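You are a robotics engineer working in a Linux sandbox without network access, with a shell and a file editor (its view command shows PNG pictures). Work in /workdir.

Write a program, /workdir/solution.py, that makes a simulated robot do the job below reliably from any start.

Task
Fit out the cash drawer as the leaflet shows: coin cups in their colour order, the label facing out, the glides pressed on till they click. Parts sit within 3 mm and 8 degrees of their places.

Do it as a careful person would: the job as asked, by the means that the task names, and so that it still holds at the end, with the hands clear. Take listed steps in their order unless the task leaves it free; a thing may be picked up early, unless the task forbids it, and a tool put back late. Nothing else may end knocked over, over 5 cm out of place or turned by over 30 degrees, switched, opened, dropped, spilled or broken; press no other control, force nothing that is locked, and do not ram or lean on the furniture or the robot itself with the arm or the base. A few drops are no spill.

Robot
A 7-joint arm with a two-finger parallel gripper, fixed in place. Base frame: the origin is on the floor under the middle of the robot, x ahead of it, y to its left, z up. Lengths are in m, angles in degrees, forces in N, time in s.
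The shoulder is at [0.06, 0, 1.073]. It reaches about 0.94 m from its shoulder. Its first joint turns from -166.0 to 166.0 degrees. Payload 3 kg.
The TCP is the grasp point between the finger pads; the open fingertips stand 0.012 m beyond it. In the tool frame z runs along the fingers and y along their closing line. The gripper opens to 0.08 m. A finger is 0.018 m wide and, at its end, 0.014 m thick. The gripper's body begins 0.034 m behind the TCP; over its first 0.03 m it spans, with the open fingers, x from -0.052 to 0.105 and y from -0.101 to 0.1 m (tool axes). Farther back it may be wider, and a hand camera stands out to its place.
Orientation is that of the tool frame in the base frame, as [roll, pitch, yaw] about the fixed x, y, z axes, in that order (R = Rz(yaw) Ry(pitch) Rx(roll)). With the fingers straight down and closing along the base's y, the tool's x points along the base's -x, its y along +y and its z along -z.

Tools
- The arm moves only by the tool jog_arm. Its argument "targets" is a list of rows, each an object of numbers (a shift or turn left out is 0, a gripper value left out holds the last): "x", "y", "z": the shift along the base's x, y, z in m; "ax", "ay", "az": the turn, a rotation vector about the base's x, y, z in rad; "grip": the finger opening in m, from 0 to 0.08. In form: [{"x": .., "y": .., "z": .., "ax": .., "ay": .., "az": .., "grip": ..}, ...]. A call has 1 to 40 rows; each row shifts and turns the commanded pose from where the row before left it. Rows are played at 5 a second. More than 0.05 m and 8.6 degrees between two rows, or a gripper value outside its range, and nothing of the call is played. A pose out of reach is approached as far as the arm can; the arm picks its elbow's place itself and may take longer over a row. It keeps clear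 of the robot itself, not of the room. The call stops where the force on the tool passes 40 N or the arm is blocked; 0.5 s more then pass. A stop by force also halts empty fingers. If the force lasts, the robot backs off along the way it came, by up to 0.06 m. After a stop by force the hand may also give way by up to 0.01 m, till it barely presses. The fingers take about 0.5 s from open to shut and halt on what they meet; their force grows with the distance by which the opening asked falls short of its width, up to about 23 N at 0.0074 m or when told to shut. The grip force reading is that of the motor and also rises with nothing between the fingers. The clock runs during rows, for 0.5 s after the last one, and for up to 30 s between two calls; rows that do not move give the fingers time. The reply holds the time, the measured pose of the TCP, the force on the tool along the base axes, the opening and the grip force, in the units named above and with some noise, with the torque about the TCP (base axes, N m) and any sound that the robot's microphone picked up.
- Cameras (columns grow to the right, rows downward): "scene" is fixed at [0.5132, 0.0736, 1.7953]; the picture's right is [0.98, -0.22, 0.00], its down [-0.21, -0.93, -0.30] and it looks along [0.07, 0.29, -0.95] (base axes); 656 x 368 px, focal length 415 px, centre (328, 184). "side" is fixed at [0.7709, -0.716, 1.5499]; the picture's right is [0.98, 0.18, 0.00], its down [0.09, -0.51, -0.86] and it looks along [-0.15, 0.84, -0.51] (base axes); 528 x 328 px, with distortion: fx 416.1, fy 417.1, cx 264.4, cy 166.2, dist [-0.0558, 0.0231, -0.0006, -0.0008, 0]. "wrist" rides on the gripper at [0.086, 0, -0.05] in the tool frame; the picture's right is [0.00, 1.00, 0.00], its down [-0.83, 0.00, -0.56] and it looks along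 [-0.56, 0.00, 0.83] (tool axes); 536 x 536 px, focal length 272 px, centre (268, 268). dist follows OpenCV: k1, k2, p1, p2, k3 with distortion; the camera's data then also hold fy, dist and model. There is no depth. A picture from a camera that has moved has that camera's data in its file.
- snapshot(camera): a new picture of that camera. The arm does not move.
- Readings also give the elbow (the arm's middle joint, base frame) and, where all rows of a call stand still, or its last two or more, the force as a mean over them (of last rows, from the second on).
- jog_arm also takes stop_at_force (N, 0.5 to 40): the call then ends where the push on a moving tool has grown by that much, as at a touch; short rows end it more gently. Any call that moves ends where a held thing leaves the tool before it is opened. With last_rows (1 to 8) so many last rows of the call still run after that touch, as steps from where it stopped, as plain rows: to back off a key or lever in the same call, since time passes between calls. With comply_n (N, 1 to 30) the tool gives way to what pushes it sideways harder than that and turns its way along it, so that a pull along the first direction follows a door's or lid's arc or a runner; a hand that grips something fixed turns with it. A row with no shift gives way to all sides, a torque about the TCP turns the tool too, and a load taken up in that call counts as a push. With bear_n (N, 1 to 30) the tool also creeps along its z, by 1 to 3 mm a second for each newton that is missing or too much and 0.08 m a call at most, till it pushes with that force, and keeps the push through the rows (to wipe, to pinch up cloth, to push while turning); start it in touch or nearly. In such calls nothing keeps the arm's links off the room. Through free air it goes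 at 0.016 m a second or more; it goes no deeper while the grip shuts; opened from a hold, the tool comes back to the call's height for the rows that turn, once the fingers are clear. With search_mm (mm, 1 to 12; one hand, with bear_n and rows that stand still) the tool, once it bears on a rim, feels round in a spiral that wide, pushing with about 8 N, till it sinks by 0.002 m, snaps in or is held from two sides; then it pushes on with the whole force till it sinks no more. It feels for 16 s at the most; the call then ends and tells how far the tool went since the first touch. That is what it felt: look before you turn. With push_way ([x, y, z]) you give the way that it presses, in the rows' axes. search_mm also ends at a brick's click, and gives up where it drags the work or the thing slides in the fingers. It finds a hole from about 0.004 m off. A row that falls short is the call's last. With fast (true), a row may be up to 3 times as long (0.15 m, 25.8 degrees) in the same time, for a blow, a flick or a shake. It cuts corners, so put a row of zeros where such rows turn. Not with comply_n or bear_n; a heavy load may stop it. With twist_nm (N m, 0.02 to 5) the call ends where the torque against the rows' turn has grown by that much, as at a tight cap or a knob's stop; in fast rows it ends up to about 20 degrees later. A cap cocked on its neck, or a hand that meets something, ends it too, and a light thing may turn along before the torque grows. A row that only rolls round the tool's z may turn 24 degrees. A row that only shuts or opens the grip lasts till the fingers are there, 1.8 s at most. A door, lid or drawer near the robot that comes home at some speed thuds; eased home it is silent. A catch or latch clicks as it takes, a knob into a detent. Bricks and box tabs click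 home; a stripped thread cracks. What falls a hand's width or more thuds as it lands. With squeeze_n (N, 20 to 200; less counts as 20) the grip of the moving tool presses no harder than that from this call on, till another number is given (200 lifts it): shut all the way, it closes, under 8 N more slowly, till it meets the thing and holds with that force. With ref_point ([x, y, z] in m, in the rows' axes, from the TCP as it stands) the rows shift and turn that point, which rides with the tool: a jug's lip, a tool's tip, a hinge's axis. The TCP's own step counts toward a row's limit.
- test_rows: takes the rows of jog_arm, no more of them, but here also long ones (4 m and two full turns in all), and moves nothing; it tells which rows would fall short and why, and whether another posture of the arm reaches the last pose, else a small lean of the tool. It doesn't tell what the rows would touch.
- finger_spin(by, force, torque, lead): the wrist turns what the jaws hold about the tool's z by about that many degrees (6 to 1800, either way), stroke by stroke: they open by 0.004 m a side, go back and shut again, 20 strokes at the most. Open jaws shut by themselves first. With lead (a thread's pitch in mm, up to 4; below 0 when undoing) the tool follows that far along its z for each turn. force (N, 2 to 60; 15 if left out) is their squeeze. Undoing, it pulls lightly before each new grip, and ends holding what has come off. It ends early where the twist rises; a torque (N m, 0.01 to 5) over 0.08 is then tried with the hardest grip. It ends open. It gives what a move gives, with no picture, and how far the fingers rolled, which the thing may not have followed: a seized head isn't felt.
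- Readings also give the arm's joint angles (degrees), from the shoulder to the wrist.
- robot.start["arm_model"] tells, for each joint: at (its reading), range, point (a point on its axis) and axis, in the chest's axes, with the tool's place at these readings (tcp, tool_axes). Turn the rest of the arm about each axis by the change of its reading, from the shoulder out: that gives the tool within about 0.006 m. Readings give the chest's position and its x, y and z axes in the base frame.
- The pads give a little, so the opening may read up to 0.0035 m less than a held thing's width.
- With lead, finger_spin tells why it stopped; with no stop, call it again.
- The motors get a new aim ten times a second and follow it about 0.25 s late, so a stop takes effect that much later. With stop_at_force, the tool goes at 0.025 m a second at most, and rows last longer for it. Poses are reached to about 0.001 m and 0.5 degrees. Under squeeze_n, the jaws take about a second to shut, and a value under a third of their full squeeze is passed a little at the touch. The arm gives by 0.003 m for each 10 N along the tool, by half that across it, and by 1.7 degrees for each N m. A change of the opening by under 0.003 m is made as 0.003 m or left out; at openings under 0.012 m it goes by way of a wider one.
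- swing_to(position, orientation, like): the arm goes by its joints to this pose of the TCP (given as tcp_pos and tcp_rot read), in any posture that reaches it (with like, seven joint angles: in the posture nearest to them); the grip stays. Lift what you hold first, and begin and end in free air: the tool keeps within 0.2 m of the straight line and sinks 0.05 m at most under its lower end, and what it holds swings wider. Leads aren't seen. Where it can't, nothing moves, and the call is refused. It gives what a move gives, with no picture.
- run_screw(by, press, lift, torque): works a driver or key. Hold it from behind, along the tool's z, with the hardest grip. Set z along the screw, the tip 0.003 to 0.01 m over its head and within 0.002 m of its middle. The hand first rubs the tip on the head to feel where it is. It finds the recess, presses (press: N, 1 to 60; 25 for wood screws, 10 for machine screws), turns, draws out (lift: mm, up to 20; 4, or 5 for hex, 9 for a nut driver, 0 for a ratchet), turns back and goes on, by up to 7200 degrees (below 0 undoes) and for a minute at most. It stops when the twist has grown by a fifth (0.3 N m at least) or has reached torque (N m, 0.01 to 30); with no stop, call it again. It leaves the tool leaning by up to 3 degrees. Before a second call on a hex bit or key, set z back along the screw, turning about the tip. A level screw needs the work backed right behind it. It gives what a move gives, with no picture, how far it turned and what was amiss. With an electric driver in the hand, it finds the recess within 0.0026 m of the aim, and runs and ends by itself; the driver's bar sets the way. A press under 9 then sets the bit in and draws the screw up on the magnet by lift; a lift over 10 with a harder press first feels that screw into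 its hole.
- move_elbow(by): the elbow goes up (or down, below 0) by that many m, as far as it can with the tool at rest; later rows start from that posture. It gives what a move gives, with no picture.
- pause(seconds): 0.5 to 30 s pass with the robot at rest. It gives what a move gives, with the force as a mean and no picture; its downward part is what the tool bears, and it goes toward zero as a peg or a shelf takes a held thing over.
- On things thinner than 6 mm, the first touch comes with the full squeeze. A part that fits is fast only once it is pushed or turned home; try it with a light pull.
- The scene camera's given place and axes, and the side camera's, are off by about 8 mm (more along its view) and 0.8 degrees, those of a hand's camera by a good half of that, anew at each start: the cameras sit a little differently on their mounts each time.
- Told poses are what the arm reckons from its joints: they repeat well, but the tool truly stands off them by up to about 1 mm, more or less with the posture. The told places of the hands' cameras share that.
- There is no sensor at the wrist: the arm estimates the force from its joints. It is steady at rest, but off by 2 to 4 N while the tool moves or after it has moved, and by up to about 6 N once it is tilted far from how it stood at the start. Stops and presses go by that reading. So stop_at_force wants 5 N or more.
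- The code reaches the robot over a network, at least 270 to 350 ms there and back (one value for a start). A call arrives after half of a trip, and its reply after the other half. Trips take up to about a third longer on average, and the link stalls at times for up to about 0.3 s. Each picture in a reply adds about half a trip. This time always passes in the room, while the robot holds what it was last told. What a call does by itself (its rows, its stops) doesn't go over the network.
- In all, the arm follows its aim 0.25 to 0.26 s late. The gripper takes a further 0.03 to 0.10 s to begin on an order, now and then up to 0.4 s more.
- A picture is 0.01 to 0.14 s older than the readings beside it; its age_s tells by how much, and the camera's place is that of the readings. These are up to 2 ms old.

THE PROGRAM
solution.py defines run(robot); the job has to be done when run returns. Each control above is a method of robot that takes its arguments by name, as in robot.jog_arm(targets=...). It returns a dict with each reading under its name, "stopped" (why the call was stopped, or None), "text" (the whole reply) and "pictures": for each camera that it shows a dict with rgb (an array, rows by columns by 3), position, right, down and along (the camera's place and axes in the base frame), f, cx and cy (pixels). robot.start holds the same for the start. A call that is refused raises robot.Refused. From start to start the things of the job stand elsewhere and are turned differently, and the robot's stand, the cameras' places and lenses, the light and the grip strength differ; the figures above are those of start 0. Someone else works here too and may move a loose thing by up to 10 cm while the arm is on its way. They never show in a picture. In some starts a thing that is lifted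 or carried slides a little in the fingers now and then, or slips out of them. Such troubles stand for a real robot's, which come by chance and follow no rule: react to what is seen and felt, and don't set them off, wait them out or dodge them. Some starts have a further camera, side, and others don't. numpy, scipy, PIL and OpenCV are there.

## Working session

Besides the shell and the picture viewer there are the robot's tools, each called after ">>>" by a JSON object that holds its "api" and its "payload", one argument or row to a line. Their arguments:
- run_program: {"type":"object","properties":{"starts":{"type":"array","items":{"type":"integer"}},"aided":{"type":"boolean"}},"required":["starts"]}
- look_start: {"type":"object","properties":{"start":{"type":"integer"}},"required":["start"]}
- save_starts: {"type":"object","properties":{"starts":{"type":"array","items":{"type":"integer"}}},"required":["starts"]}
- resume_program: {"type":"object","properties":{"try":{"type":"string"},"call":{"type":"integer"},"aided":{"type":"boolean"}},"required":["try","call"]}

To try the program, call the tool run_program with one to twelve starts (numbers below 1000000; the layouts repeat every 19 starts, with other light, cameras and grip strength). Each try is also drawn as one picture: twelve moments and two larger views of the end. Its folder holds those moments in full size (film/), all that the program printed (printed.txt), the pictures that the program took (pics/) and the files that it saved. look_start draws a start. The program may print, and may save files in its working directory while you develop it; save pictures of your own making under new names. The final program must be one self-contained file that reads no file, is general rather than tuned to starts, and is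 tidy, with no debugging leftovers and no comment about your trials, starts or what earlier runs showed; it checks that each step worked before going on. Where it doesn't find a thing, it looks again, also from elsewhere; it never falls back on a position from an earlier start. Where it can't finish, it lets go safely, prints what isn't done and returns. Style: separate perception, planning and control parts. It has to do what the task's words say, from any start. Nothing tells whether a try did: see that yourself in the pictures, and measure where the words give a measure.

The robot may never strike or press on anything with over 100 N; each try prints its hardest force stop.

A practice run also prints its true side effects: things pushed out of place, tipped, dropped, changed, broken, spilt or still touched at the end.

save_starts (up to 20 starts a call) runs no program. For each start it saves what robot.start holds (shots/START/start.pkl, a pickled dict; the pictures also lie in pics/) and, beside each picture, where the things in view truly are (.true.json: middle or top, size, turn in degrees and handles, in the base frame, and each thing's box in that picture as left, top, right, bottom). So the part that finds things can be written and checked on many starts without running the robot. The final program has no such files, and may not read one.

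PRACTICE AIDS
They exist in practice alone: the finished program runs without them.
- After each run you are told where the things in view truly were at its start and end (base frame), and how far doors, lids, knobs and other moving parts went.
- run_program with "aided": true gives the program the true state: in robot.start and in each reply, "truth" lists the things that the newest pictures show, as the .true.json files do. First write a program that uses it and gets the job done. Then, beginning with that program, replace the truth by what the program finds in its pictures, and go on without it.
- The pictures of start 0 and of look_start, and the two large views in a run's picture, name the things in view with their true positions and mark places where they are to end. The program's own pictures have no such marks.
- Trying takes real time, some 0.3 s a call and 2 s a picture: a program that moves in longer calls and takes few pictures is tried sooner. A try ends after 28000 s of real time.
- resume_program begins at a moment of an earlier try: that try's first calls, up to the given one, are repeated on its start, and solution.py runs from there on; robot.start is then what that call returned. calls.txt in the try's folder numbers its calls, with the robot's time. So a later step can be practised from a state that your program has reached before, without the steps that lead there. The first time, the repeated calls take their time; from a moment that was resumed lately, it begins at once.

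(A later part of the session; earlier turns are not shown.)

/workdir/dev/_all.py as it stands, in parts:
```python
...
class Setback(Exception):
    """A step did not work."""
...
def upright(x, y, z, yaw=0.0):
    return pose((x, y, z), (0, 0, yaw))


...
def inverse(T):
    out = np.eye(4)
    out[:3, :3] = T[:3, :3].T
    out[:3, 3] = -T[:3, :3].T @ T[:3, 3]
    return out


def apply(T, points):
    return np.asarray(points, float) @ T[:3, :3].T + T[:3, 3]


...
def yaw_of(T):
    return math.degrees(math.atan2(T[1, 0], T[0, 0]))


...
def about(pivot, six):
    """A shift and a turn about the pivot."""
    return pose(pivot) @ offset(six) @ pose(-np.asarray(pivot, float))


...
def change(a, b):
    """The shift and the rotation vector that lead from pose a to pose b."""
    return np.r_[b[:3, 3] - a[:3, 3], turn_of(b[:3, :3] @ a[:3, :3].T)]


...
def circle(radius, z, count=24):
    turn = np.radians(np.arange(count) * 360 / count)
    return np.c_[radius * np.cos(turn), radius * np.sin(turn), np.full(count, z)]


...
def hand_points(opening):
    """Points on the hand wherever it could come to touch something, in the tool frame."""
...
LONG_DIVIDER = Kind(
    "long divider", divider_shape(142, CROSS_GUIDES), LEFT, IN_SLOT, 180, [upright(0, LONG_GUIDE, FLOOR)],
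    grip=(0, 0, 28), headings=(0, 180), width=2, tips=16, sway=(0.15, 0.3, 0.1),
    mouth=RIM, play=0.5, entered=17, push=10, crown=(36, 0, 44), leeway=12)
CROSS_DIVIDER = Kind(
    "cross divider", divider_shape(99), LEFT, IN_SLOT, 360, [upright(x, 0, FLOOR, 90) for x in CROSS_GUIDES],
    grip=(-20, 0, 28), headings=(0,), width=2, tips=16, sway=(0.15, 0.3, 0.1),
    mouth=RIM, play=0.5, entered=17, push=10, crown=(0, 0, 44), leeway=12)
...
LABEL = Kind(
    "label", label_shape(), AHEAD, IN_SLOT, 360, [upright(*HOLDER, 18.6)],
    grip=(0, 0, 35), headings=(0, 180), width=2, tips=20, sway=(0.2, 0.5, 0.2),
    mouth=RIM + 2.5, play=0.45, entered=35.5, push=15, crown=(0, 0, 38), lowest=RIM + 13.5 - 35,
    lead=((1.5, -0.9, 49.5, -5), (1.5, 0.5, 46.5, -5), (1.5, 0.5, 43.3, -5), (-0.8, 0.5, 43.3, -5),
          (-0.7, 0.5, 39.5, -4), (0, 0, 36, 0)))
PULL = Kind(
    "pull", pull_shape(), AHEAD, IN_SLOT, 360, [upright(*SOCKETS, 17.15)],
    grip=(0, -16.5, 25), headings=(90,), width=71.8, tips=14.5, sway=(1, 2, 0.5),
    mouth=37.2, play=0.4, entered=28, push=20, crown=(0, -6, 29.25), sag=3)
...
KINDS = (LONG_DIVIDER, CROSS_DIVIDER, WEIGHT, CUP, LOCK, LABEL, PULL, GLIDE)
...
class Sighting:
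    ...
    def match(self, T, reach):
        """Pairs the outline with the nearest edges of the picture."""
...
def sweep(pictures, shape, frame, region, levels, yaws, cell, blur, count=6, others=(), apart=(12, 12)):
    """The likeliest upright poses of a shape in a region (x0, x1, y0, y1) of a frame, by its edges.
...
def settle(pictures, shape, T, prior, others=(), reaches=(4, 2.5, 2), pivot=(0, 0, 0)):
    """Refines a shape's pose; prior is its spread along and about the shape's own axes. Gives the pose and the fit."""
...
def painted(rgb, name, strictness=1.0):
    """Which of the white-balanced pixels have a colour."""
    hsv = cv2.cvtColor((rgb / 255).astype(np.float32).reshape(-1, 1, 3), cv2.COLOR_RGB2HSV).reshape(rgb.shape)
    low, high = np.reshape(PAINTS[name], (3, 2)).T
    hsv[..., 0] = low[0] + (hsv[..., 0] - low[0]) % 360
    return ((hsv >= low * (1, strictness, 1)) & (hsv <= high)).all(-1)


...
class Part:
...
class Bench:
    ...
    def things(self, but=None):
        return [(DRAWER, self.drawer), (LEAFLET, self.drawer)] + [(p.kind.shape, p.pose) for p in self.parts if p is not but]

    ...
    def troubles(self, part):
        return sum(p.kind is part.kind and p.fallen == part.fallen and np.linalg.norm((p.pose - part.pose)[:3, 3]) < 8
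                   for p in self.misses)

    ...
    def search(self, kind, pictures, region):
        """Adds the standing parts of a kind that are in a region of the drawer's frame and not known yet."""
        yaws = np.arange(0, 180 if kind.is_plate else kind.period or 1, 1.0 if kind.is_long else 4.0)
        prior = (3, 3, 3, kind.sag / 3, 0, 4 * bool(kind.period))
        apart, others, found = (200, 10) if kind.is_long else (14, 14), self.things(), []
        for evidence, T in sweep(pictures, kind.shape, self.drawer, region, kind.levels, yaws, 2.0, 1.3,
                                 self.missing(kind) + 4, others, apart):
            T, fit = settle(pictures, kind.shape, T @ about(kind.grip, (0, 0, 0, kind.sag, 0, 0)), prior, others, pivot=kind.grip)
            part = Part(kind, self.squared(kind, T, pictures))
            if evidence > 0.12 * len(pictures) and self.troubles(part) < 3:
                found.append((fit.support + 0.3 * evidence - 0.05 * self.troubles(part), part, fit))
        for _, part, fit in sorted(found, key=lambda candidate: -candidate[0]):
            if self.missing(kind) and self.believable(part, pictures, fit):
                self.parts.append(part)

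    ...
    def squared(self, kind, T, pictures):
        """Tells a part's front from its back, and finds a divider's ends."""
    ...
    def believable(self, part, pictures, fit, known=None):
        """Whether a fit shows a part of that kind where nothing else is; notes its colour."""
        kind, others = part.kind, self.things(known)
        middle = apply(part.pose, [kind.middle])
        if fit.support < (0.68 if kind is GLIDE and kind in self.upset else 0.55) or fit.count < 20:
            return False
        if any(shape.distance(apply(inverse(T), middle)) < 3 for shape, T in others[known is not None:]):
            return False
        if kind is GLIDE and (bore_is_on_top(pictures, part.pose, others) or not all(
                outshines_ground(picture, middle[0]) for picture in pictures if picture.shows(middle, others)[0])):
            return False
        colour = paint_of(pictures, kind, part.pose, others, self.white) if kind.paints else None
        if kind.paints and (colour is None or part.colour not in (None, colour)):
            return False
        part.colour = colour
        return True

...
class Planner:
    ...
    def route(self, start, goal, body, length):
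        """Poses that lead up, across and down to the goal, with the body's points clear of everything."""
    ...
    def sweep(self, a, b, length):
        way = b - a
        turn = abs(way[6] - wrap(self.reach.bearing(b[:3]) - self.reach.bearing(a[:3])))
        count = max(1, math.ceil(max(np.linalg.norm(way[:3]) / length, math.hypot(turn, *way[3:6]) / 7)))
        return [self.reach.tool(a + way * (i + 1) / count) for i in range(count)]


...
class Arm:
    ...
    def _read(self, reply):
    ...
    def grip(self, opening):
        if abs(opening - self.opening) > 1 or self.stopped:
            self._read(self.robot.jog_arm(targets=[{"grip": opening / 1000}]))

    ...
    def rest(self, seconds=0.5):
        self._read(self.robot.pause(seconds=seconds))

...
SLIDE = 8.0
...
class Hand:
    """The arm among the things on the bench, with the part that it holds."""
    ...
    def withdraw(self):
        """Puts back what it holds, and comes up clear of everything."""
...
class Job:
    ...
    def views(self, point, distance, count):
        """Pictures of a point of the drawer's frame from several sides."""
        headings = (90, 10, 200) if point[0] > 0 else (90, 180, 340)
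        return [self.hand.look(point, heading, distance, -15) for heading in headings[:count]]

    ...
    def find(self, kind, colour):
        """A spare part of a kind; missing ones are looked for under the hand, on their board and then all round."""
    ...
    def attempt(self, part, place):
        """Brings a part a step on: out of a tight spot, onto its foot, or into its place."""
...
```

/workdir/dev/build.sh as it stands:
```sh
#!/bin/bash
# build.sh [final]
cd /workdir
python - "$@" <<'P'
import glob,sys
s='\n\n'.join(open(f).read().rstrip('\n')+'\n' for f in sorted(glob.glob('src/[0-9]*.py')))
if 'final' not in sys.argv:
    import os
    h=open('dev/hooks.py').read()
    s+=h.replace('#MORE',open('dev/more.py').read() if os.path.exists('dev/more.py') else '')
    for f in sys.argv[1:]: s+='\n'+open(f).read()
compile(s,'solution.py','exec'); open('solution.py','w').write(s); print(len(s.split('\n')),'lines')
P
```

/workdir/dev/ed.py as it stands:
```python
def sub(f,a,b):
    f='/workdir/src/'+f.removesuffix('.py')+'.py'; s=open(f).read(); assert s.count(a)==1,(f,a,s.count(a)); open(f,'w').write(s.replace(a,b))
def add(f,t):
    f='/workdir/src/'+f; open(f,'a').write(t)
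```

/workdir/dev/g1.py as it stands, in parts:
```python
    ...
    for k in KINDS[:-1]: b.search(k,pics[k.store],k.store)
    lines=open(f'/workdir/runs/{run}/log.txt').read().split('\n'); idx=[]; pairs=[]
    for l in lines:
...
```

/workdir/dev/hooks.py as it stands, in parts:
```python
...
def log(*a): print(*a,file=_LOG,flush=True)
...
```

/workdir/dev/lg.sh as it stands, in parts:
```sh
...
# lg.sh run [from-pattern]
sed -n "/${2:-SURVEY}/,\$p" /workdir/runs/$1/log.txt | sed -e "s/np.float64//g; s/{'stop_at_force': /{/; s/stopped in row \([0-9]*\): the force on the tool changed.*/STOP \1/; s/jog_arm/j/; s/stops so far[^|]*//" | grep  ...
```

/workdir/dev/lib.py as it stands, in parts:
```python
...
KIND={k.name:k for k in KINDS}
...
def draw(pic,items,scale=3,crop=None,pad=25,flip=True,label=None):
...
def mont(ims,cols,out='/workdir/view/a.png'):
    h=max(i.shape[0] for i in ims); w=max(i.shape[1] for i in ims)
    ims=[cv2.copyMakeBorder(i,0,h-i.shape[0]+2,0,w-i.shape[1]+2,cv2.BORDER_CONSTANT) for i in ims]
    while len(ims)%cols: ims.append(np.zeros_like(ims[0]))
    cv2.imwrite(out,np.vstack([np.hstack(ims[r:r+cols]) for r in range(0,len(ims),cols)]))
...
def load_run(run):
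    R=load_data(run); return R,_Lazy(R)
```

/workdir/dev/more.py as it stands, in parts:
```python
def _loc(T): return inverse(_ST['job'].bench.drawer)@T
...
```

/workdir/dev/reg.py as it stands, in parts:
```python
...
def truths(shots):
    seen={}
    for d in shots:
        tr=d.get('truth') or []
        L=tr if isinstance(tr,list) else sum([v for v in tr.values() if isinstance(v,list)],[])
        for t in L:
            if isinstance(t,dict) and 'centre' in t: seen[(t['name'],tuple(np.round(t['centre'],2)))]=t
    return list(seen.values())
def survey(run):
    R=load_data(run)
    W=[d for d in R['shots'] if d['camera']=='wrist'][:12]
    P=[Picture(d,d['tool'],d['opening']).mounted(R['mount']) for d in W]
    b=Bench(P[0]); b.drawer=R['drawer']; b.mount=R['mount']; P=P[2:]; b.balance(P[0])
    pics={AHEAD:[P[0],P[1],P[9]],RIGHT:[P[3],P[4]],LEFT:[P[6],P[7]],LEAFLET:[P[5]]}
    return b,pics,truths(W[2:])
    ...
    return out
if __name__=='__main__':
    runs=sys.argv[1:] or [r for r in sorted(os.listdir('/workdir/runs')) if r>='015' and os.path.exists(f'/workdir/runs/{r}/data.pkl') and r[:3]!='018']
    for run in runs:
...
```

View /workdir/view/a.png

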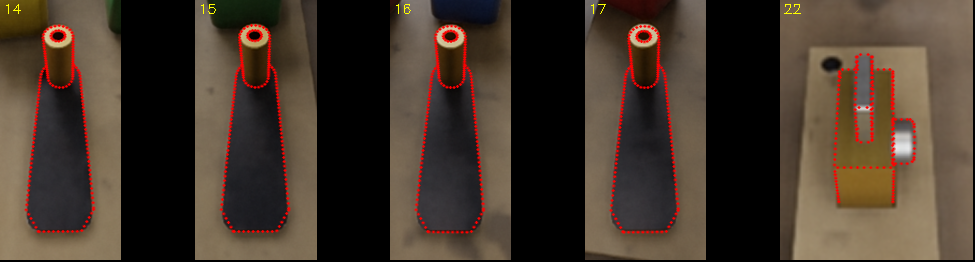

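```bash
cd /workdir/dev && python - <<'P'
from ed import *
sub('45_colours','''    hsv[..., 0] = low[0] + (hsv[..., 0] - low[0]) % 360
''','''    if name == "brass":    # where it mirrors the wood it is deeper and redder
        hsv[..., 0] += 6 * ((hsv[..., 1] > 0.75) & (hsv[..., 0] < low[0]))
    hsv[..., 0] = low[0] + (hsv[..., 0] - low[0]) % 360
''')
sub('50_bench','''        if kind.paints and (colour is None or part.colour not in (None, colour)):
''','''        if known and fit.support > 0.75:
            colour = colour or known.colour
        if kind.paints and (colour is None or part.colour not in (None, colour)):
''')
P
cat > q18.py <<'P'
from reg import *
b,pics,L=survey(sys.argv[1]); k=KIND[sys.argv[2]]; P=pics[k.store]
for o in KINDS[:KINDS.index(k)]: b.search(o,pics[o.store],o.store)
yaws = np.arange(0, 180 if k.is_plate else k.period or 1, 1.0 if k.is_long else 4.0); ims=[]
for ev,T in sweep(P,k.shape,b.drawer,k.store,k.levels,yaws,2.0,1.3,5,b.things(),(14,14)):
    T,fit=settle(P,k.shape,T@about(k.grip,(0,0,0,k.sag,0,0)),(3,3,3,k.sag/3,0,4),b.things(),pivot=k.grip); E=inverse(b.drawer)@T
    print(round(ev/len(P),3),E[:3,3].round(),round(yaw_of(E)),round(fit.support,2),fit.count)
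    if len(ims)<3: ims+=[draw(p,[(k.shape,T,b.things())],330) for p in P]
mont(ims,3)
P
python q18.py 028_start38 pull;python q18.py 028_start48 pull | head -2; python q18.py 028_start38 pull >/dev/null
```

```text
0.24 [   1. -189.    8.] 0 0.54 232
0.077 [-134. -159.    3.] -88 0.47 169
0.065 [  63. -189.    6.] 0 0.41 162
0.057 [  83. -201.    7.] 180 0.38 137
0.056 [ 150. -158.    2.] 90 0.52 214
0.227 [   0. -186.    5.] 0 0.79 347
0.073 [-134. -157.    5.] -88 0.37 134
```

View /workdir/view/a.png

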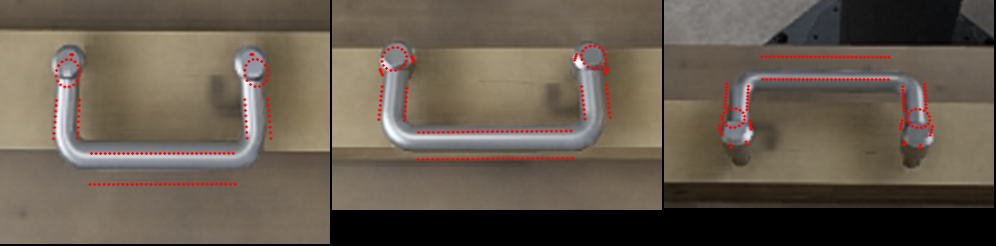

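```bash
cd /workdir/dev && python - <<'P'
from ed import *
sub('50_bench','''            T, fit = settle(pictures, kind.shape, T @ about(kind.grip, (0, 0, 0, kind.sag, 0, 0)), prior, others, pivot=kind.grip)
            part = Part(kind, self.squared(kind, T, pictures))
            if evidence > 0.12 * len(pictures) and self.troubles(part) < 3:
''','''            if evidence < 0.12 * len(pictures):
                break
            starts = [T @ about(kind.grip, (*aside, kind.sag, 0, 0)) for aside in (0 * X, *circle(3, 0, 4))]
            T, fit = max((settle(pictures, kind.shape, start, prior, others, pivot=kind.grip) for start in starts),
                         key=lambda settled: settled[1].merit)
            part = Part(kind, self.squared(kind, T, pictures))
            if self.troubles(part) < 3:
''')
P
time python reg.py 028_start38 028_start48 019_start7
cat > x_plates.py <<'P'
# drop plates/pull somewhere on their way, take three pictures of each, and go on
_DROP={'on':False}; _travel0=Hand.travel
def _travel(s,goal):
    if _DROP['on'] and s.part:
        _DROP['on']=False; rng=_DROP['rng']; arm=s.arm
        body=np.vstack([hand_points(round(arm.opening)),apply(s.held,s.part.kind.corners)+SLIDE*Z])
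        P=s.planner.route(arm.tool,goal,body,20)[:38]
        n=int(rng.integers(1,len(P)+1)); at=arm.tool; rows=[]
        for T in P[:n+2]:
            way,at=change(at,T),T; rows.append(dict(zip(("x","y","z","ax","ay","az"),map(float,np.r_[way[:3]/1000,np.radians(way[3:])]))))
        rows[n-1]['grip']=min(80,s.width+8)/1000
        arm._read(arm.robot.jog_arm(targets=rows)); arm.rest(); arm.grip(0)
        log('  DROPPED',s.part.kind.name,_loc(P[n-1])[:3,3].round(),'row',n,'of',len(P)); _DROP['at']=_loc(P[n-1])[:3,3]
        raise Setback('injected')
    return _travel0(s,goal)
Hand.travel=_travel
_fit0=Job.fit
def _runp(s):
    s.survey(); b=s.bench; rng=_DROP['rng']=np.random.default_rng(int(abs(b.drawer[0,3])*100)); first=rng.random()<.45
    todo=[(LABEL,0),(PULL,0)]+([(LONG_DIVIDER,0)] if first else [(None,0),(CROSS_DIVIDER,0),(CROSS_DIVIDER,2)])
    for kind,i in todo:
        try:
            if kind is None: _fit0(s,LONG_DIVIDER,LONG_DIVIDER.places[0],None); continue
            part=s.find(kind,None); _DROP['on']=True; s.attempt(part,kind.places[i])
        except Setback as e:
            s.hand.withdraw()
            if _DROP['on'] or kind is None: log('FAILED',e); _DROP['on']=False; continue
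            b.parts.remove(part); x,y,_=_DROP['at']; s.views((x,y,20),260,3); log('CASE',kind.name,len(_SH)-3)
            b.parts.append(Part(kind,b.drawer@upright(0,0,-500),None,fitted=True))
Job.run=_runp
P
cd ..; dev/build.sh dev/x_plates.py
```

```text
028_start38 16 ['pull  [ 0.9  2.  -3.5]']
028_start48 16 []
019_start7 16 []
2098 lines
real	1m11.729s
user	1m37.973s
sys	0m0.788s
```

>>> {"api": "run_program", "payload": {
  "starts": [50,51,52,53,54,55],
  "aided": true
}}

```text
start 50: the program ran to its end; ended at 230 s after 109 calls; force stops 0; side effects: none; picture: runs/029_start50/film.png
truly, at the start (base frame, m): long divider middle [0.271, 0.655, 0.767], turned 45.0 degrees; cross divider middle [0.354, 0.569, 0.767], turned 45.0 degrees; cross divider middle [0.326, 0.598, 0.767], turned 45.0 degrees; cross divider middle [0.298, 0.626, 0.767], turned 45.0 degrees; yellow coin cup middle [0.703, 0.275, 0.775], turned -40.0 degrees; note weight middle [0.668, 0.094, 0.77], turned 134.0 degrees; red coin cup middle [0.611, 0.162, 0.775], turned -30.0 degrees; note weight middle [0.725, 0.166, 0.77], turned 45.0 degrees; green coin cup middle [0.745, 0.325, 0.775], turned -46.0 degrees; note weight middle [0.772, 0.209, 0.77], turned 52.0 degrees; blue coin cup middle [0.652, 0.223, 0.775], turned -51.0 degrees; note weight middle [0.822, 0.264, 0.77], turned 45.0 degrees; drawer lock middle [0.481, 0.241, 0.767], turned -45.0 degrees; drawer pull middle [0.401, 0.316, 0.759], turned -45.0 degrees; cash label middle [0.327, 0.398, 0.764], turned -45.0 degrees; drawer glide middle [0.279, 0.699, 0.764], turned 61.0 degrees
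truly, at the end (base frame, m): long divider middle [0.511, 0.423, 0.799], turned -45.0 degrees; cross divider middle [0.354, 0.569, 0.767], turned 45.0 degrees; cross divider middle [0.326, 0.598, 0.767], turned 45.0 degrees; cross divider middle [0.298, 0.626, 0.767], turned 45.0 degrees; yellow coin cup middle [0.703, 0.275, 0.775], turned -40.0 degrees; note weight middle [0.668, 0.094, 0.77], turned 134.0 degrees; red coin cup middle [0.611, 0.162, 0.775], turned -30.0 degrees; note weight middle [0.725, 0.166, 0.77], turned 45.0 degrees; green coin cup middle [0.745, 0.325, 0.775], turned -46.0 degrees; note weight middle [0.772, 0.209, 0.77], turned 52.0 degrees; blue coin cup middle [0.652, 0.223, 0.775], turned -51.0 degrees; note weight middle [0.822, 0.264, 0.77], turned 45.0 degrees; drawer lock middle [0.481, 0.241, 0.767], turned -45.0 degrees; drawer pull middle [0.423, 0.358, 0.76], turned -42.0 degrees; cash label middle [0.451, 0.345, 0.741], turned -43.0 degrees; drawer glide middle [0.279, 0.699, 0.764], turned 61.0 degrees
Not fitted: 3 cross dividers, 4 note weights, 4 coin cups, 1 lock, 4 glides.

start 51: the program ran to its end; ended at 325 s after 162 calls; force stops 0; side effects: none; picture: runs/029_start51/film.png
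truly, at the start (base frame, m): long divider middle [0.2, 0.655, 0.767], turned 45.0 degrees; cross divider middle [0.284, 0.569, 0.767], turned 45.0 degrees; cross divider middle [0.255, 0.598, 0.767], turned 45.0 degrees; cross divider middle [0.227, 0.626, 0.767], turned 45.0 degrees; yellow coin cup middle [0.616, 0.282, 0.775], turned -91.0 degrees; note weight middle [0.564, 0.118, 0.77], turned -9.0 degrees; red coin cup middle [0.518, 0.182, 0.775], turned 50.0 degrees; note weight middle [0.64, 0.149, 0.77], turned 40.0 degrees; green coin cup middle [0.677, 0.327, 0.775], turned -45.0 degrees; note weight middle [0.694, 0.222, 0.77], turned 38.0 degrees; blue coin cup middle [0.574, 0.223, 0.775], turned -45.0 degrees; note weight middle [0.757, 0.232, 0.77], turned -135.0 degrees; drawer lock middle [0.41, 0.241, 0.767], turned -45.0 degrees; drawer pull middle [0.331, 0.316, 0.759], turned -45.0 degrees; cash label middle [0.257, 0.398, 0.764], turned -45.0 degrees; drawer glide middle [0.16, 0.491, 0.764], turned 32.0 degrees
truly, at the end (base frame, m): long divider middle [0.438, 0.425, 0.768], turned 135.0 degrees; cross divider middle [0.283, 0.568, 0.767], turned 45.0 degrees; cross divider middle [0.469, 0.453, 0.778], turned 59.0 degrees; cross divider middle [0.227, 0.626, 0.767], turned 45.0 degrees; yellow coin cup middle [0.616, 0.282, 0.775], turned -91.0 degrees; note weight middle [0.564, 0.118, 0.77], turned -9.0 degrees; red coin cup middle [0.518, 0.182, 0.775], turned 50.0 degrees; note weight middle [0.64, 0.149, 0.77], turned 40.0 degrees; green coin cup middle [0.677, 0.327, 0.775], turned -45.0 degrees; note weight middle [0.694, 0.222, 0.77], turned 38.0 degrees; blue coin cup middle [0.574, 0.223, 0.775], turned -45.0 degrees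; note weight middle [0.757, 0.232, 0.77], turned -135.0 degrees; drawer lock middle [0.41, 0.241, 0.767], turned -45.0 degrees; drawer pull middle [0.139, 0.158, 0.06], turned -6.0 degrees; cash label middle [0.226, 0.369, 0.741], turned -47.0 degrees; drawer glide middle [0.16, 0.491, 0.764], turned 32.0 degrees
Not fitted: 1 cross divider, 4 note weights, 4 coin cups, 1 lock, 4 glides.

start 52: the program ran to its end; ended at 250 s after 121 calls; force stops 0; side effects: none; picture: runs/029_start52/film.png
truly, at the start (base frame, m): long divider middle [0.235, 0.549, 0.767], turned 45.0 degrees; cross divider middle [0.319, 0.463, 0.767], turned 45.0 degrees; cross divider middle [0.291, 0.491, 0.767], turned 45.0 degrees; cross divider middle [0.262, 0.52, 0.767], turned 45.0 degrees; yellow coin cup middle [0.648, 0.175, 0.775], turned -44.0 degrees; note weight middle [0.63, -0.007, 0.77], turned 46.0 degrees; red coin cup middle [0.545, 0.059, 0.775], turned -77.0 degrees; note weight middle [0.666, 0.04, 0.77], turned -141.0 degrees; green coin cup middle [0.704, 0.21, 0.775], turned -47.0 degrees; note weight middle [0.72, 0.088, 0.77], turned 55.0 degrees; blue coin cup middle [0.599, 0.12, 0.775], turned -48.0 degrees; note weight middle [0.796, 0.134, 0.77], turned 15.0 degrees; drawer lock middle [0.446, 0.135, 0.767], turned -45.0 degrees; drawer pull middle [0.366, 0.21, 0.759], turned -45.0 degrees; cash label middle [0.292, 0.292, 0.764], turned -45.0 degrees; drawer glide middle [0.203, 0.561, 0.764], turned -56.0 degrees
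truly, at the end (base frame, m): long divider middle [0.44, 0.333, 0.776], turned -35.0 degrees; cross divider middle [0.319, 0.463, 0.767], turned 45.0 degrees; cross divider middle [0.291, 0.491, 0.767], turned 45.0 degrees; cross divider middle [0.262, 0.52, 0.767], turned 45.0 degrees; yellow coin cup middle [0.648, 0.175, 0.775], turned -44.0 degrees; note weight middle [0.63, -0.007, 0.77], turned 46.0 degrees; red coin cup middle [0.545, 0.059, 0.775], turned -77.0 degrees; note weight middle [0.666, 0.04, 0.77], turned -141.0 degrees; green coin cup middle [0.704, 0.21, 0.775], turned -47.0 degrees; note weight middle [0.72, 0.088, 0.77], turned 55.0 degrees; blue coin cup middle [0.599, 0.12, 0.775], turned -48.0 degrees; note weight middle [0.796, 0.134, 0.77], turned 15.0 degrees; drawer lock middle [0.446, 0.135, 0.767], turned -45.0 degrees; drawer pull middle [0.372, 0.194, 0.767], turned 24.0 degrees; cash label middle [0.336, 0.306, 0.741], turned -48.0 degrees; drawer glide middle [0.203, 0.561, 0.764], turned -56.0 degrees
Not fitted: 3 cross dividers, 4 note weights, 4 coin cups, 1 lock, 4 glides.

start 53: the program ran to its end; ended at 239 s after 110 calls; force stops 0; side effects: cd pull on the floor; picture: runs/029_start53/film.png
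truly, at the start (base frame, m): long divider middle [0.377, 0.62, 0.767], turned 45.0 degrees; cross divider middle [0.46, 0.534, 0.767], turned 45.0 degrees; cross divider middle [0.432, 0.562, 0.767], turned 45.0 degrees; cross divider middle [0.404, 0.59, 0.767], turned 45.0 degrees; yellow coin cup middle [0.799, 0.244, 0.775], turned -49.0 degrees; note weight middle [0.769, 0.068, 0.77], turned 53.0 degrees; red coin cup middle [0.699, 0.136, 0.775], turned -45.0 degrees; note weight middle [0.821, 0.118, 0.77], turned 45.0 degrees; green coin cup middle [0.854, 0.291, 0.775], turned -45.0 degrees; note weight middle [0.888, 0.156, 0.77], turned 170.0 degrees; blue coin cup middle [0.747, 0.195, 0.775], turned -36.0 degrees; note weight middle [0.925, 0.221, 0.77], turned 45.0 degrees; drawer lock middle [0.587, 0.205, 0.767], turned -45.0 degrees; drawer pull middle [0.507, 0.28, 0.759], turned -45.0 degrees; cash label middle [0.433, 0.363, 0.764], turned -45.0 degrees; drawer glide middle [0.339, 0.481, 0.764], turned -140.0 degrees
truly, at the end (base frame, m): long divider middle [0.474, 0.503, 0.793], turned 4.0 degrees; cross divider middle [0.46, 0.534, 0.767], turned 45.0 degrees; cross divider middle [0.432, 0.563, 0.767], turned 45.0 degrees; cross divider middle [0.404, 0.59, 0.767], turned 45.0 degrees; yellow coin cup middle [0.799, 0.244, 0.775], turned -49.0 degrees; note weight middle [0.769, 0.068, 0.77], turned 53.0 degrees; red coin cup middle [0.699, 0.136, 0.775], turned -45.0 degrees; note weight middle [0.821, 0.118, 0.77], turned 45.0 degrees; green coin cup middle [0.854, 0.291, 0.775], turned -45.0 degrees; note weight middle [0.888, 0.156, 0.77], turned 170.0 degrees; blue coin cup middle [0.747, 0.195, 0.775], turned -36.0 degrees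; note weight middle [0.925, 0.221, 0.77], turned 45.0 degrees; drawer lock middle [0.587, 0.205, 0.767], turned -45.0 degrees; drawer pull middle [0.253, -0.144, 0.014], turned 28.0 degrees; cash label middle [0.481, 0.37, 0.741], turned -46.0 degrees; drawer glide middle [0.305, 0.606, 0.764], turned 128.0 degrees
Not fitted: 3 cross dividers, 4 note weights, 4 coin cups, 1 lock, 4 glides.

start 54: the program ran to its end; ended at 345 s after 162 calls; force stops 0; side effects: cd pull is still touched; picture: runs/029_start54/film.png
truly, at the start (base frame, m): long divider middle [0.271, 0.585, 0.767], turned 45.0 degrees; cross divider middle [0.354, 0.499, 0.767], turned 45.0 degrees; cross divider middle [0.326, 0.527, 0.767], turned 45.0 degrees; cross divider middle [0.298, 0.555, 0.767], turned 45.0 degrees; yellow coin cup middle [0.703, 0.202, 0.775], turned -42.0 degrees; note weight middle [0.655, 0.032, 0.77], turned 114.0 degrees; red coin cup middle [0.606, 0.096, 0.775], turned -36.0 degrees; note weight middle [0.727, 0.101, 0.77], turned 46.0 degrees; green coin cup middle [0.748, 0.256, 0.775], turned -45.0 degrees; note weight middle [0.77, 0.141, 0.77], turned 45.0 degrees; blue coin cup middle [0.648, 0.162, 0.775], turned -51.0 degrees; note weight middle [0.801, 0.181, 0.77], turned 47.0 degrees; drawer lock middle [0.481, 0.17, 0.767], turned -45.0 degrees; drawer pull middle [0.401, 0.245, 0.759], turned -45.0 degrees; cash label middle [0.327, 0.327, 0.764], turned -45.0 degrees; drawer glide middle [0.243, 0.408, 0.764], turned 94.0 degrees
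truly, at the end (base frame, m): long divider middle [0.51, 0.353, 0.768], turned -45.0 degrees; cross divider middle [0.484, 0.449, 0.785], turned 74.0 degrees; cross divider middle [0.565, 0.367, 0.776], turned 66.0 degrees; cross divider middle [0.298, 0.555, 0.767], turned 45.0 degrees; yellow coin cup middle [0.703, 0.202, 0.775], turned -42.0 degrees; note weight middle [0.655, 0.032, 0.77], turned 114.0 degrees; red coin cup middle [0.606, 0.096, 0.775], turned -36.0 degrees; note weight middle [0.727, 0.101, 0.77], turned 46.0 degrees; green coin cup middle [0.748, 0.256, 0.775], turned -45.0 degrees; note weight middle [0.77, 0.141, 0.77], turned 45.0 degrees; blue coin cup middle [0.648, 0.162, 0.775], turned -51.0 degrees; note weight middle [0.801, 0.181, 0.77], turned 47.0 degrees; drawer lock middle [0.481, 0.17, 0.767], turned -45.0 degrees; drawer pull middle [0.175, 0.055, 0.077], turned -174.0 degrees; cash label middle [0.376, 0.356, 0.759], turned -45.0 degrees; drawer glide middle [0.243, 0.408, 0.764], turned 94.0 degrees
Not fitted: 1 cross divider, 4 note weights, 4 coin cups, 1 lock, 4 glides.

start 55: the program ran to its end; ended at 245 s after 118 calls; force stops 0; side effects: cd pull on the floor; picture: runs/029_start55/film.png
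truly, at the start (base frame, m): long divider middle [0.271, 0.585, 0.767], turned 45.0 degrees; cross divider middle [0.354, 0.499, 0.767], turned 45.0 degrees; cross divider middle [0.326, 0.527, 0.767], turned 45.0 degrees; cross divider middle [0.298, 0.555, 0.767], turned 45.0 degrees; yellow coin cup middle [0.696, 0.216, 0.775], turned -43.0 degrees; note weight middle [0.678, 0.051, 0.77], turned 44.0 degrees; red coin cup middle [0.59, 0.105, 0.775], turned -43.0 degrees; note weight middle [0.715, 0.082, 0.77], turned 45.0 degrees; green coin cup middle [0.748, 0.256, 0.775], turned -45.0 degrees; note weight middle [0.77, 0.121, 0.77], turned -171.0 degrees; blue coin cup middle [0.65, 0.166, 0.775], turned -30.0 degrees; note weight middle [0.815, 0.193, 0.77], turned 42.0 degrees; drawer lock middle [0.481, 0.17, 0.767], turned -45.0 degrees; drawer pull middle [0.401, 0.245, 0.759], turned -45.0 degrees; cash label middle [0.327, 0.327, 0.764], turned -45.0 degrees; drawer glide middle [0.264, 0.639, 0.764], turned 84.0 degrees
truly, at the end (base frame, m): long divider middle [0.291, 0.564, 0.78], turned 39.0 degrees; cross divider middle [0.354, 0.499, 0.767], turned 45.0 degrees; cross divider middle [0.326, 0.527, 0.767], turned 45.0 degrees; cross divider middle [0.298, 0.554, 0.767], turned 45.0 degrees; yellow coin cup middle [0.696, 0.216, 0.775], turned -43.0 degrees; note weight middle [0.678, 0.051, 0.77], turned 44.0 degrees; red coin cup middle [0.59, 0.105, 0.775], turned -43.0 degrees; note weight middle [0.715, 0.082, 0.77], turned 45.0 degrees; green coin cup middle [0.748, 0.256, 0.775], turned -45.0 degrees; note weight middle [0.77, 0.121, 0.77], turned -171.0 degrees; blue coin cup middle [0.65, 0.166, 0.775], turned -30.0 degrees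; note weight middle [0.815, 0.193, 0.77], turned 42.0 degrees; drawer lock middle [0.481, 0.17, 0.767], turned -45.0 degrees; drawer pull middle [0.297, -0.052, 0.004], turned -71.0 degrees; cash label middle [0.359, 0.359, 0.741], turned -59.0 degrees; drawer glide middle [0.264, 0.639, 0.764], turned 84.0 degrees
Not fitted: 3 cross dividers, 4 note weights, 4 coin cups, 1 lock, 4 glides.
```

```bash
cd /workdir/dev && cat > q19.py <<'P'
from reg import *
import re
def cases(prefix):
    for run in sorted(r for r in os.listdir('/workdir/runs') if r.startswith(prefix)):
        at=None
        for l in open(f'/workdir/runs/{run}/log.txt'):
            if 'DROPPED' in l: at=l[l.index('['):].strip()
            m=re.match(r'CASE (.*) (\d+)',l)
            if m: yield run,m.group(1),int(m.group(2)),at
if __name__=='__main__':
    ims=[]
    for run,name,i,at in cases(sys.argv[1]):
        if not any(w in name for w in sys.argv[2:]): continue
        R,P=load_run(run); D=inverse(R['drawer'])
        L=[t for t in truths(R['shots'][i:i+3]) if name.split()[0] in t['name']]
        print(run[4:],name,i,at,[(apply(D,1000*np.array(t['centre'])).round().astype(int).tolist(),t['tilt']) for t in L if t['tilt']>0 or len(L)==1])
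        ims.append(draw(P[i],[],0.7,crop=(0,90,536,536),label=f'{run[9:]} {name} {i}'))
    mont(ims,4)
P
python q19.py 029 div label pull
```

```text
start50 label 15 [-101. -159.  123.] row 5 of 8 [([-20, -156, 2], 90)]
start50 pull 19 [   0. -145.  115.] row 6 of 7 [([-14, -155, 21], 90)]
start50 long divider 23 [  0. -47.  98.] row 21 of 21 [([3, -47, 60], 4)]
start51 label 15 [-109. -195.   81.] row 1 of 8 [([-111, -236, 2], 90)]
start51 pull 19 [   0. -205.  114.] row 3 of 8 [([-24, -447, -679], 177)]
start51 cross divider 25 [-212.  -75.   95.] row 2 of 12 []
start51 cross divider 29 [ -4. -32. 116.] row 16 of 21 [([2, -5, 39], 94)]
start52 label 15 [ -92. -124.  123.] row 7 of 8 [([-88, -154, 2], 90)]
start52 pull 19 [  -0. -144.   98.] row 8 of 8 [([17, -208, 28], 155)]
start52 long divider 23 [-19. -47. 115.] row 19 of 21 [([-34, -62, 37], 89)]
start53 label 15 [ -93. -124.  124.] row 7 of 8 [([-81, -156, 1], 90)]
start53 pull 19 [   0. -204.   93.] row 2 of 7 [([121, -680, -726], 177)]
start53 long divider 23 [-176.  -51.  116.] row 11 of 21 [([-180, -67, 53], 88)]
start54 label 15 [ -91. -124.  123.] row 7 of 8 [([-96, -140, 20], 0)]
start54 pull 19 [   0. -175.  114.] row 5 of 8 [([-26, -495, -662], 141)]
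start54 cross divider 25 [-159.  -54.  116.] row 6 of 12 [([-119, 0, 53], 47)]
start54 cross divider 29 [ 34. -26. 116.] row 18 of 21 [([-85, 2, 46], 51), ([30, 2, 37], 96)]
start55 label 15 [-101. -160.  123.] row 5 of 8 [([-109, -150, 2], 90)]
start55 pull 19 [   0. -204.  114.] row 3 of 7 [([137, -485, -735], 39)]
start55 long divider 23 [-293.  -52.  117.] row 5 of 21 [([-302, -53, 41], 4)]
```

```bash
cd /workdir/dev && python q19.py 029 div > /dev/null
```

```text
(no output)
```

View /workdir/view/a.png

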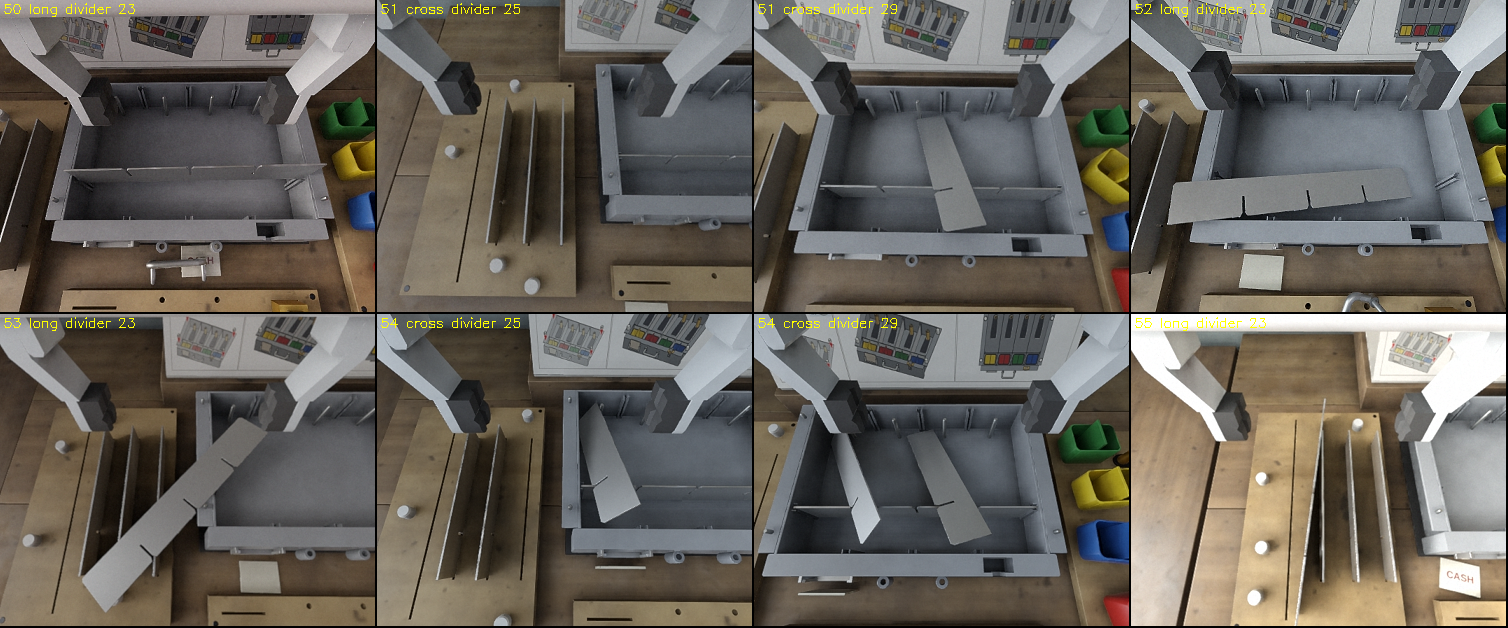

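```bash
cd /workdir/dev && cat > q20.py <<'P'
from reg import *
for run in sys.argv[1:]:
    b,pics,L=survey(run); k=PULL; P=pics[k.store]; s=run+' '
    t=[t for t in L if 'pull' in t['name']][0]; cc=k.corners
    for zp in (3,.7):
        (ev,T0),=sweep(P,k.shape,b.drawer,k.store,k.levels,np.arange(0,360,4),2.0,1.3,1,b.things(),(14,14))
        if zp==3: s+=str((inverse(b.drawer)@T0)[:3,3].round())
        o=[]
        for aside in (0*X,*circle(3,0,4)):
            T,fit=settle(P,k.shape,T0@about(k.grip,(*aside,k.sag,0,0)),(3,3,zp,k.sag/3,0,4),b.things(),pivot=k.grip)
            o.append((round(fit.support,2).item(),((apply(T,(cc.min(0)+cc.max(0))/2)-1000*np.array(t['centre']))@b.drawer[:3,:3]).round(1).tolist()))
        s+=f' zp{zp} first {o[0]} best {max(o)}'
    print(s)
P
python q20.py 028_start38 028_start48 029_start5{0,1,2,3,4,5}; grep -h "refit pull" ../runs/027*/log.txt ../runs/029*/log.txt | sed 's/np.float64//g; s/  */ /g' | cut -c1-130
```

```text
028_start38 [   0. -190.    5.] zp3 first (0.54, [1.3, -1.7, 1.5]) best (0.69, [0.9, 2.0, -3.5]) zp0.7 first (0.53, [1.3, -1.8, 1.2]) best (0.72, [0.9, 2.0, -2.9])
028_start48 [  -0. -188.    5.] zp3 first (0.79, [-0.4, 0.8, -2.0]) best (0.79, [-0.3, 0.8, -2.1]) zp0.7 first (0.78, [-0.4, 0.9, -1.9]) best (0.79, [-0.4, 0.9, -1.9])
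029_start50 [   0. -188.    5.] zp3 first (0.82, [-0.1, 1.1, -1.8]) best (0.82, [-0.1, 1.1, -1.8]) zp0.7 first (0.82, [-0.1, 1.1, -1.7]) best (0.82, [-0.1, 1.1, -1.7])
029_start51 [   0. -188.    5.] zp3 first (0.64, [-0.2, -1.0, 0.2]) best (0.64, [0.0, 1.7, -0.2]) zp0.7 first (0.64, [-0.2, -1.0, 0.2]) best (0.64, [0.0, 1.7, -0.2])
029_start52 [  -0. -188.    5.] zp3 first (0.88, [-0.4, 1.7, -1.7]) best (0.88, [-0.4, 1.7, -1.7]) zp0.7 first (0.88, [-0.4, 1.7, -1.7]) best (0.88, [-0.4, 1.7, -1.7])
029_start53 [   0. -188.    5.] zp3 first (0.73, [-0.3, 2.0, -0.9]) best (0.73, [-0.3, 2.0, -0.9]) zp0.7 first (0.73, [-0.3, 2.0, -0.8]) best (0.73, [-0.3, 2.0, -0.8])
029_start54 [  -0. -190.    5.] zp3 first (0.51, [0.6, -2.0, -0.1]) best (0.77, [0.4, 1.0, -1.5]) zp0.7 first (0.51, [0.6, -2.0, -0.2]) best (0.76, [0.4, 1.0, -1.4])
029_start55 [  -0. -188.    5.] zp3 first (0.75, [-1.0, 2.1, -1.7]) best (0.75, [-1.0, 2.1, -1.7]) zp0.7 first (0.75, [-1.0, 2.1, -1.6]) best (0.75, [-1.0, 2.1, -1.6])
 refit pull True [ 1.63 -0.65 -0.86 -0.84 0. -0.18] [((0.76), 112)] est-true [ 0.68 0.55 -1.75] tilt 3
 refit pull True [-0.07 -0.12 -0.07 0.04 0. -0.13] [((0.85), 126)] est-true [ 0.71 0.75 -1.42] tilt 3
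 refit pull True [-0.56 -0.16 -0.44 -1.04 0. 0. ] [((0.86), 127)] est-true [ 0.06 1.66 -1.11] tilt 3
 refit pull True [ 0. 0.41 0.56 0.54 0. -0.02] [((0.85), 126)] est-true [ 0.23 2.76 -1.43] tilt 3
 refit pull True [ 0.11 -0.36 0.09 -0.49 0. 0.05] [((0.84), 125)] est-true [ 0.01 0.81 -1.61] tilt 3
 refit pull True [-0.69 -1.96 -0.91 -0.04 -0. 0.36] [((0.8), 119)] est-true [-0.59 -0.22 -1.21] tilt 3
 refit pull True [ 0.19 -0.23 -0.19 -0.37 0. -0.08] [((0.91), 134)] est-true [-0.25 1.53 -1.82] tilt 3
 refit pull True [-0.2 -0.02 -0.19 -0.41 0. -0.06] [((0.78), 116)] est-true [-0.48 2.08 -1.03] tilt 3
 refit pull True [-0.06 -1.24 -0.3 0.54 -0. 0.3 ] [((0.7), 103)] est-true [ 0.37 -0.34 -1.96] tilt 3
 refit pull True [-0.1 -0.2 -0.1 -0.18 0. -0.19] [((0.84), 125)] est-true [-1.12 1.98 -1.72] tilt 3
```

```bash
cd /workdir && dev/build.sh
```

```text
2067 lines
```

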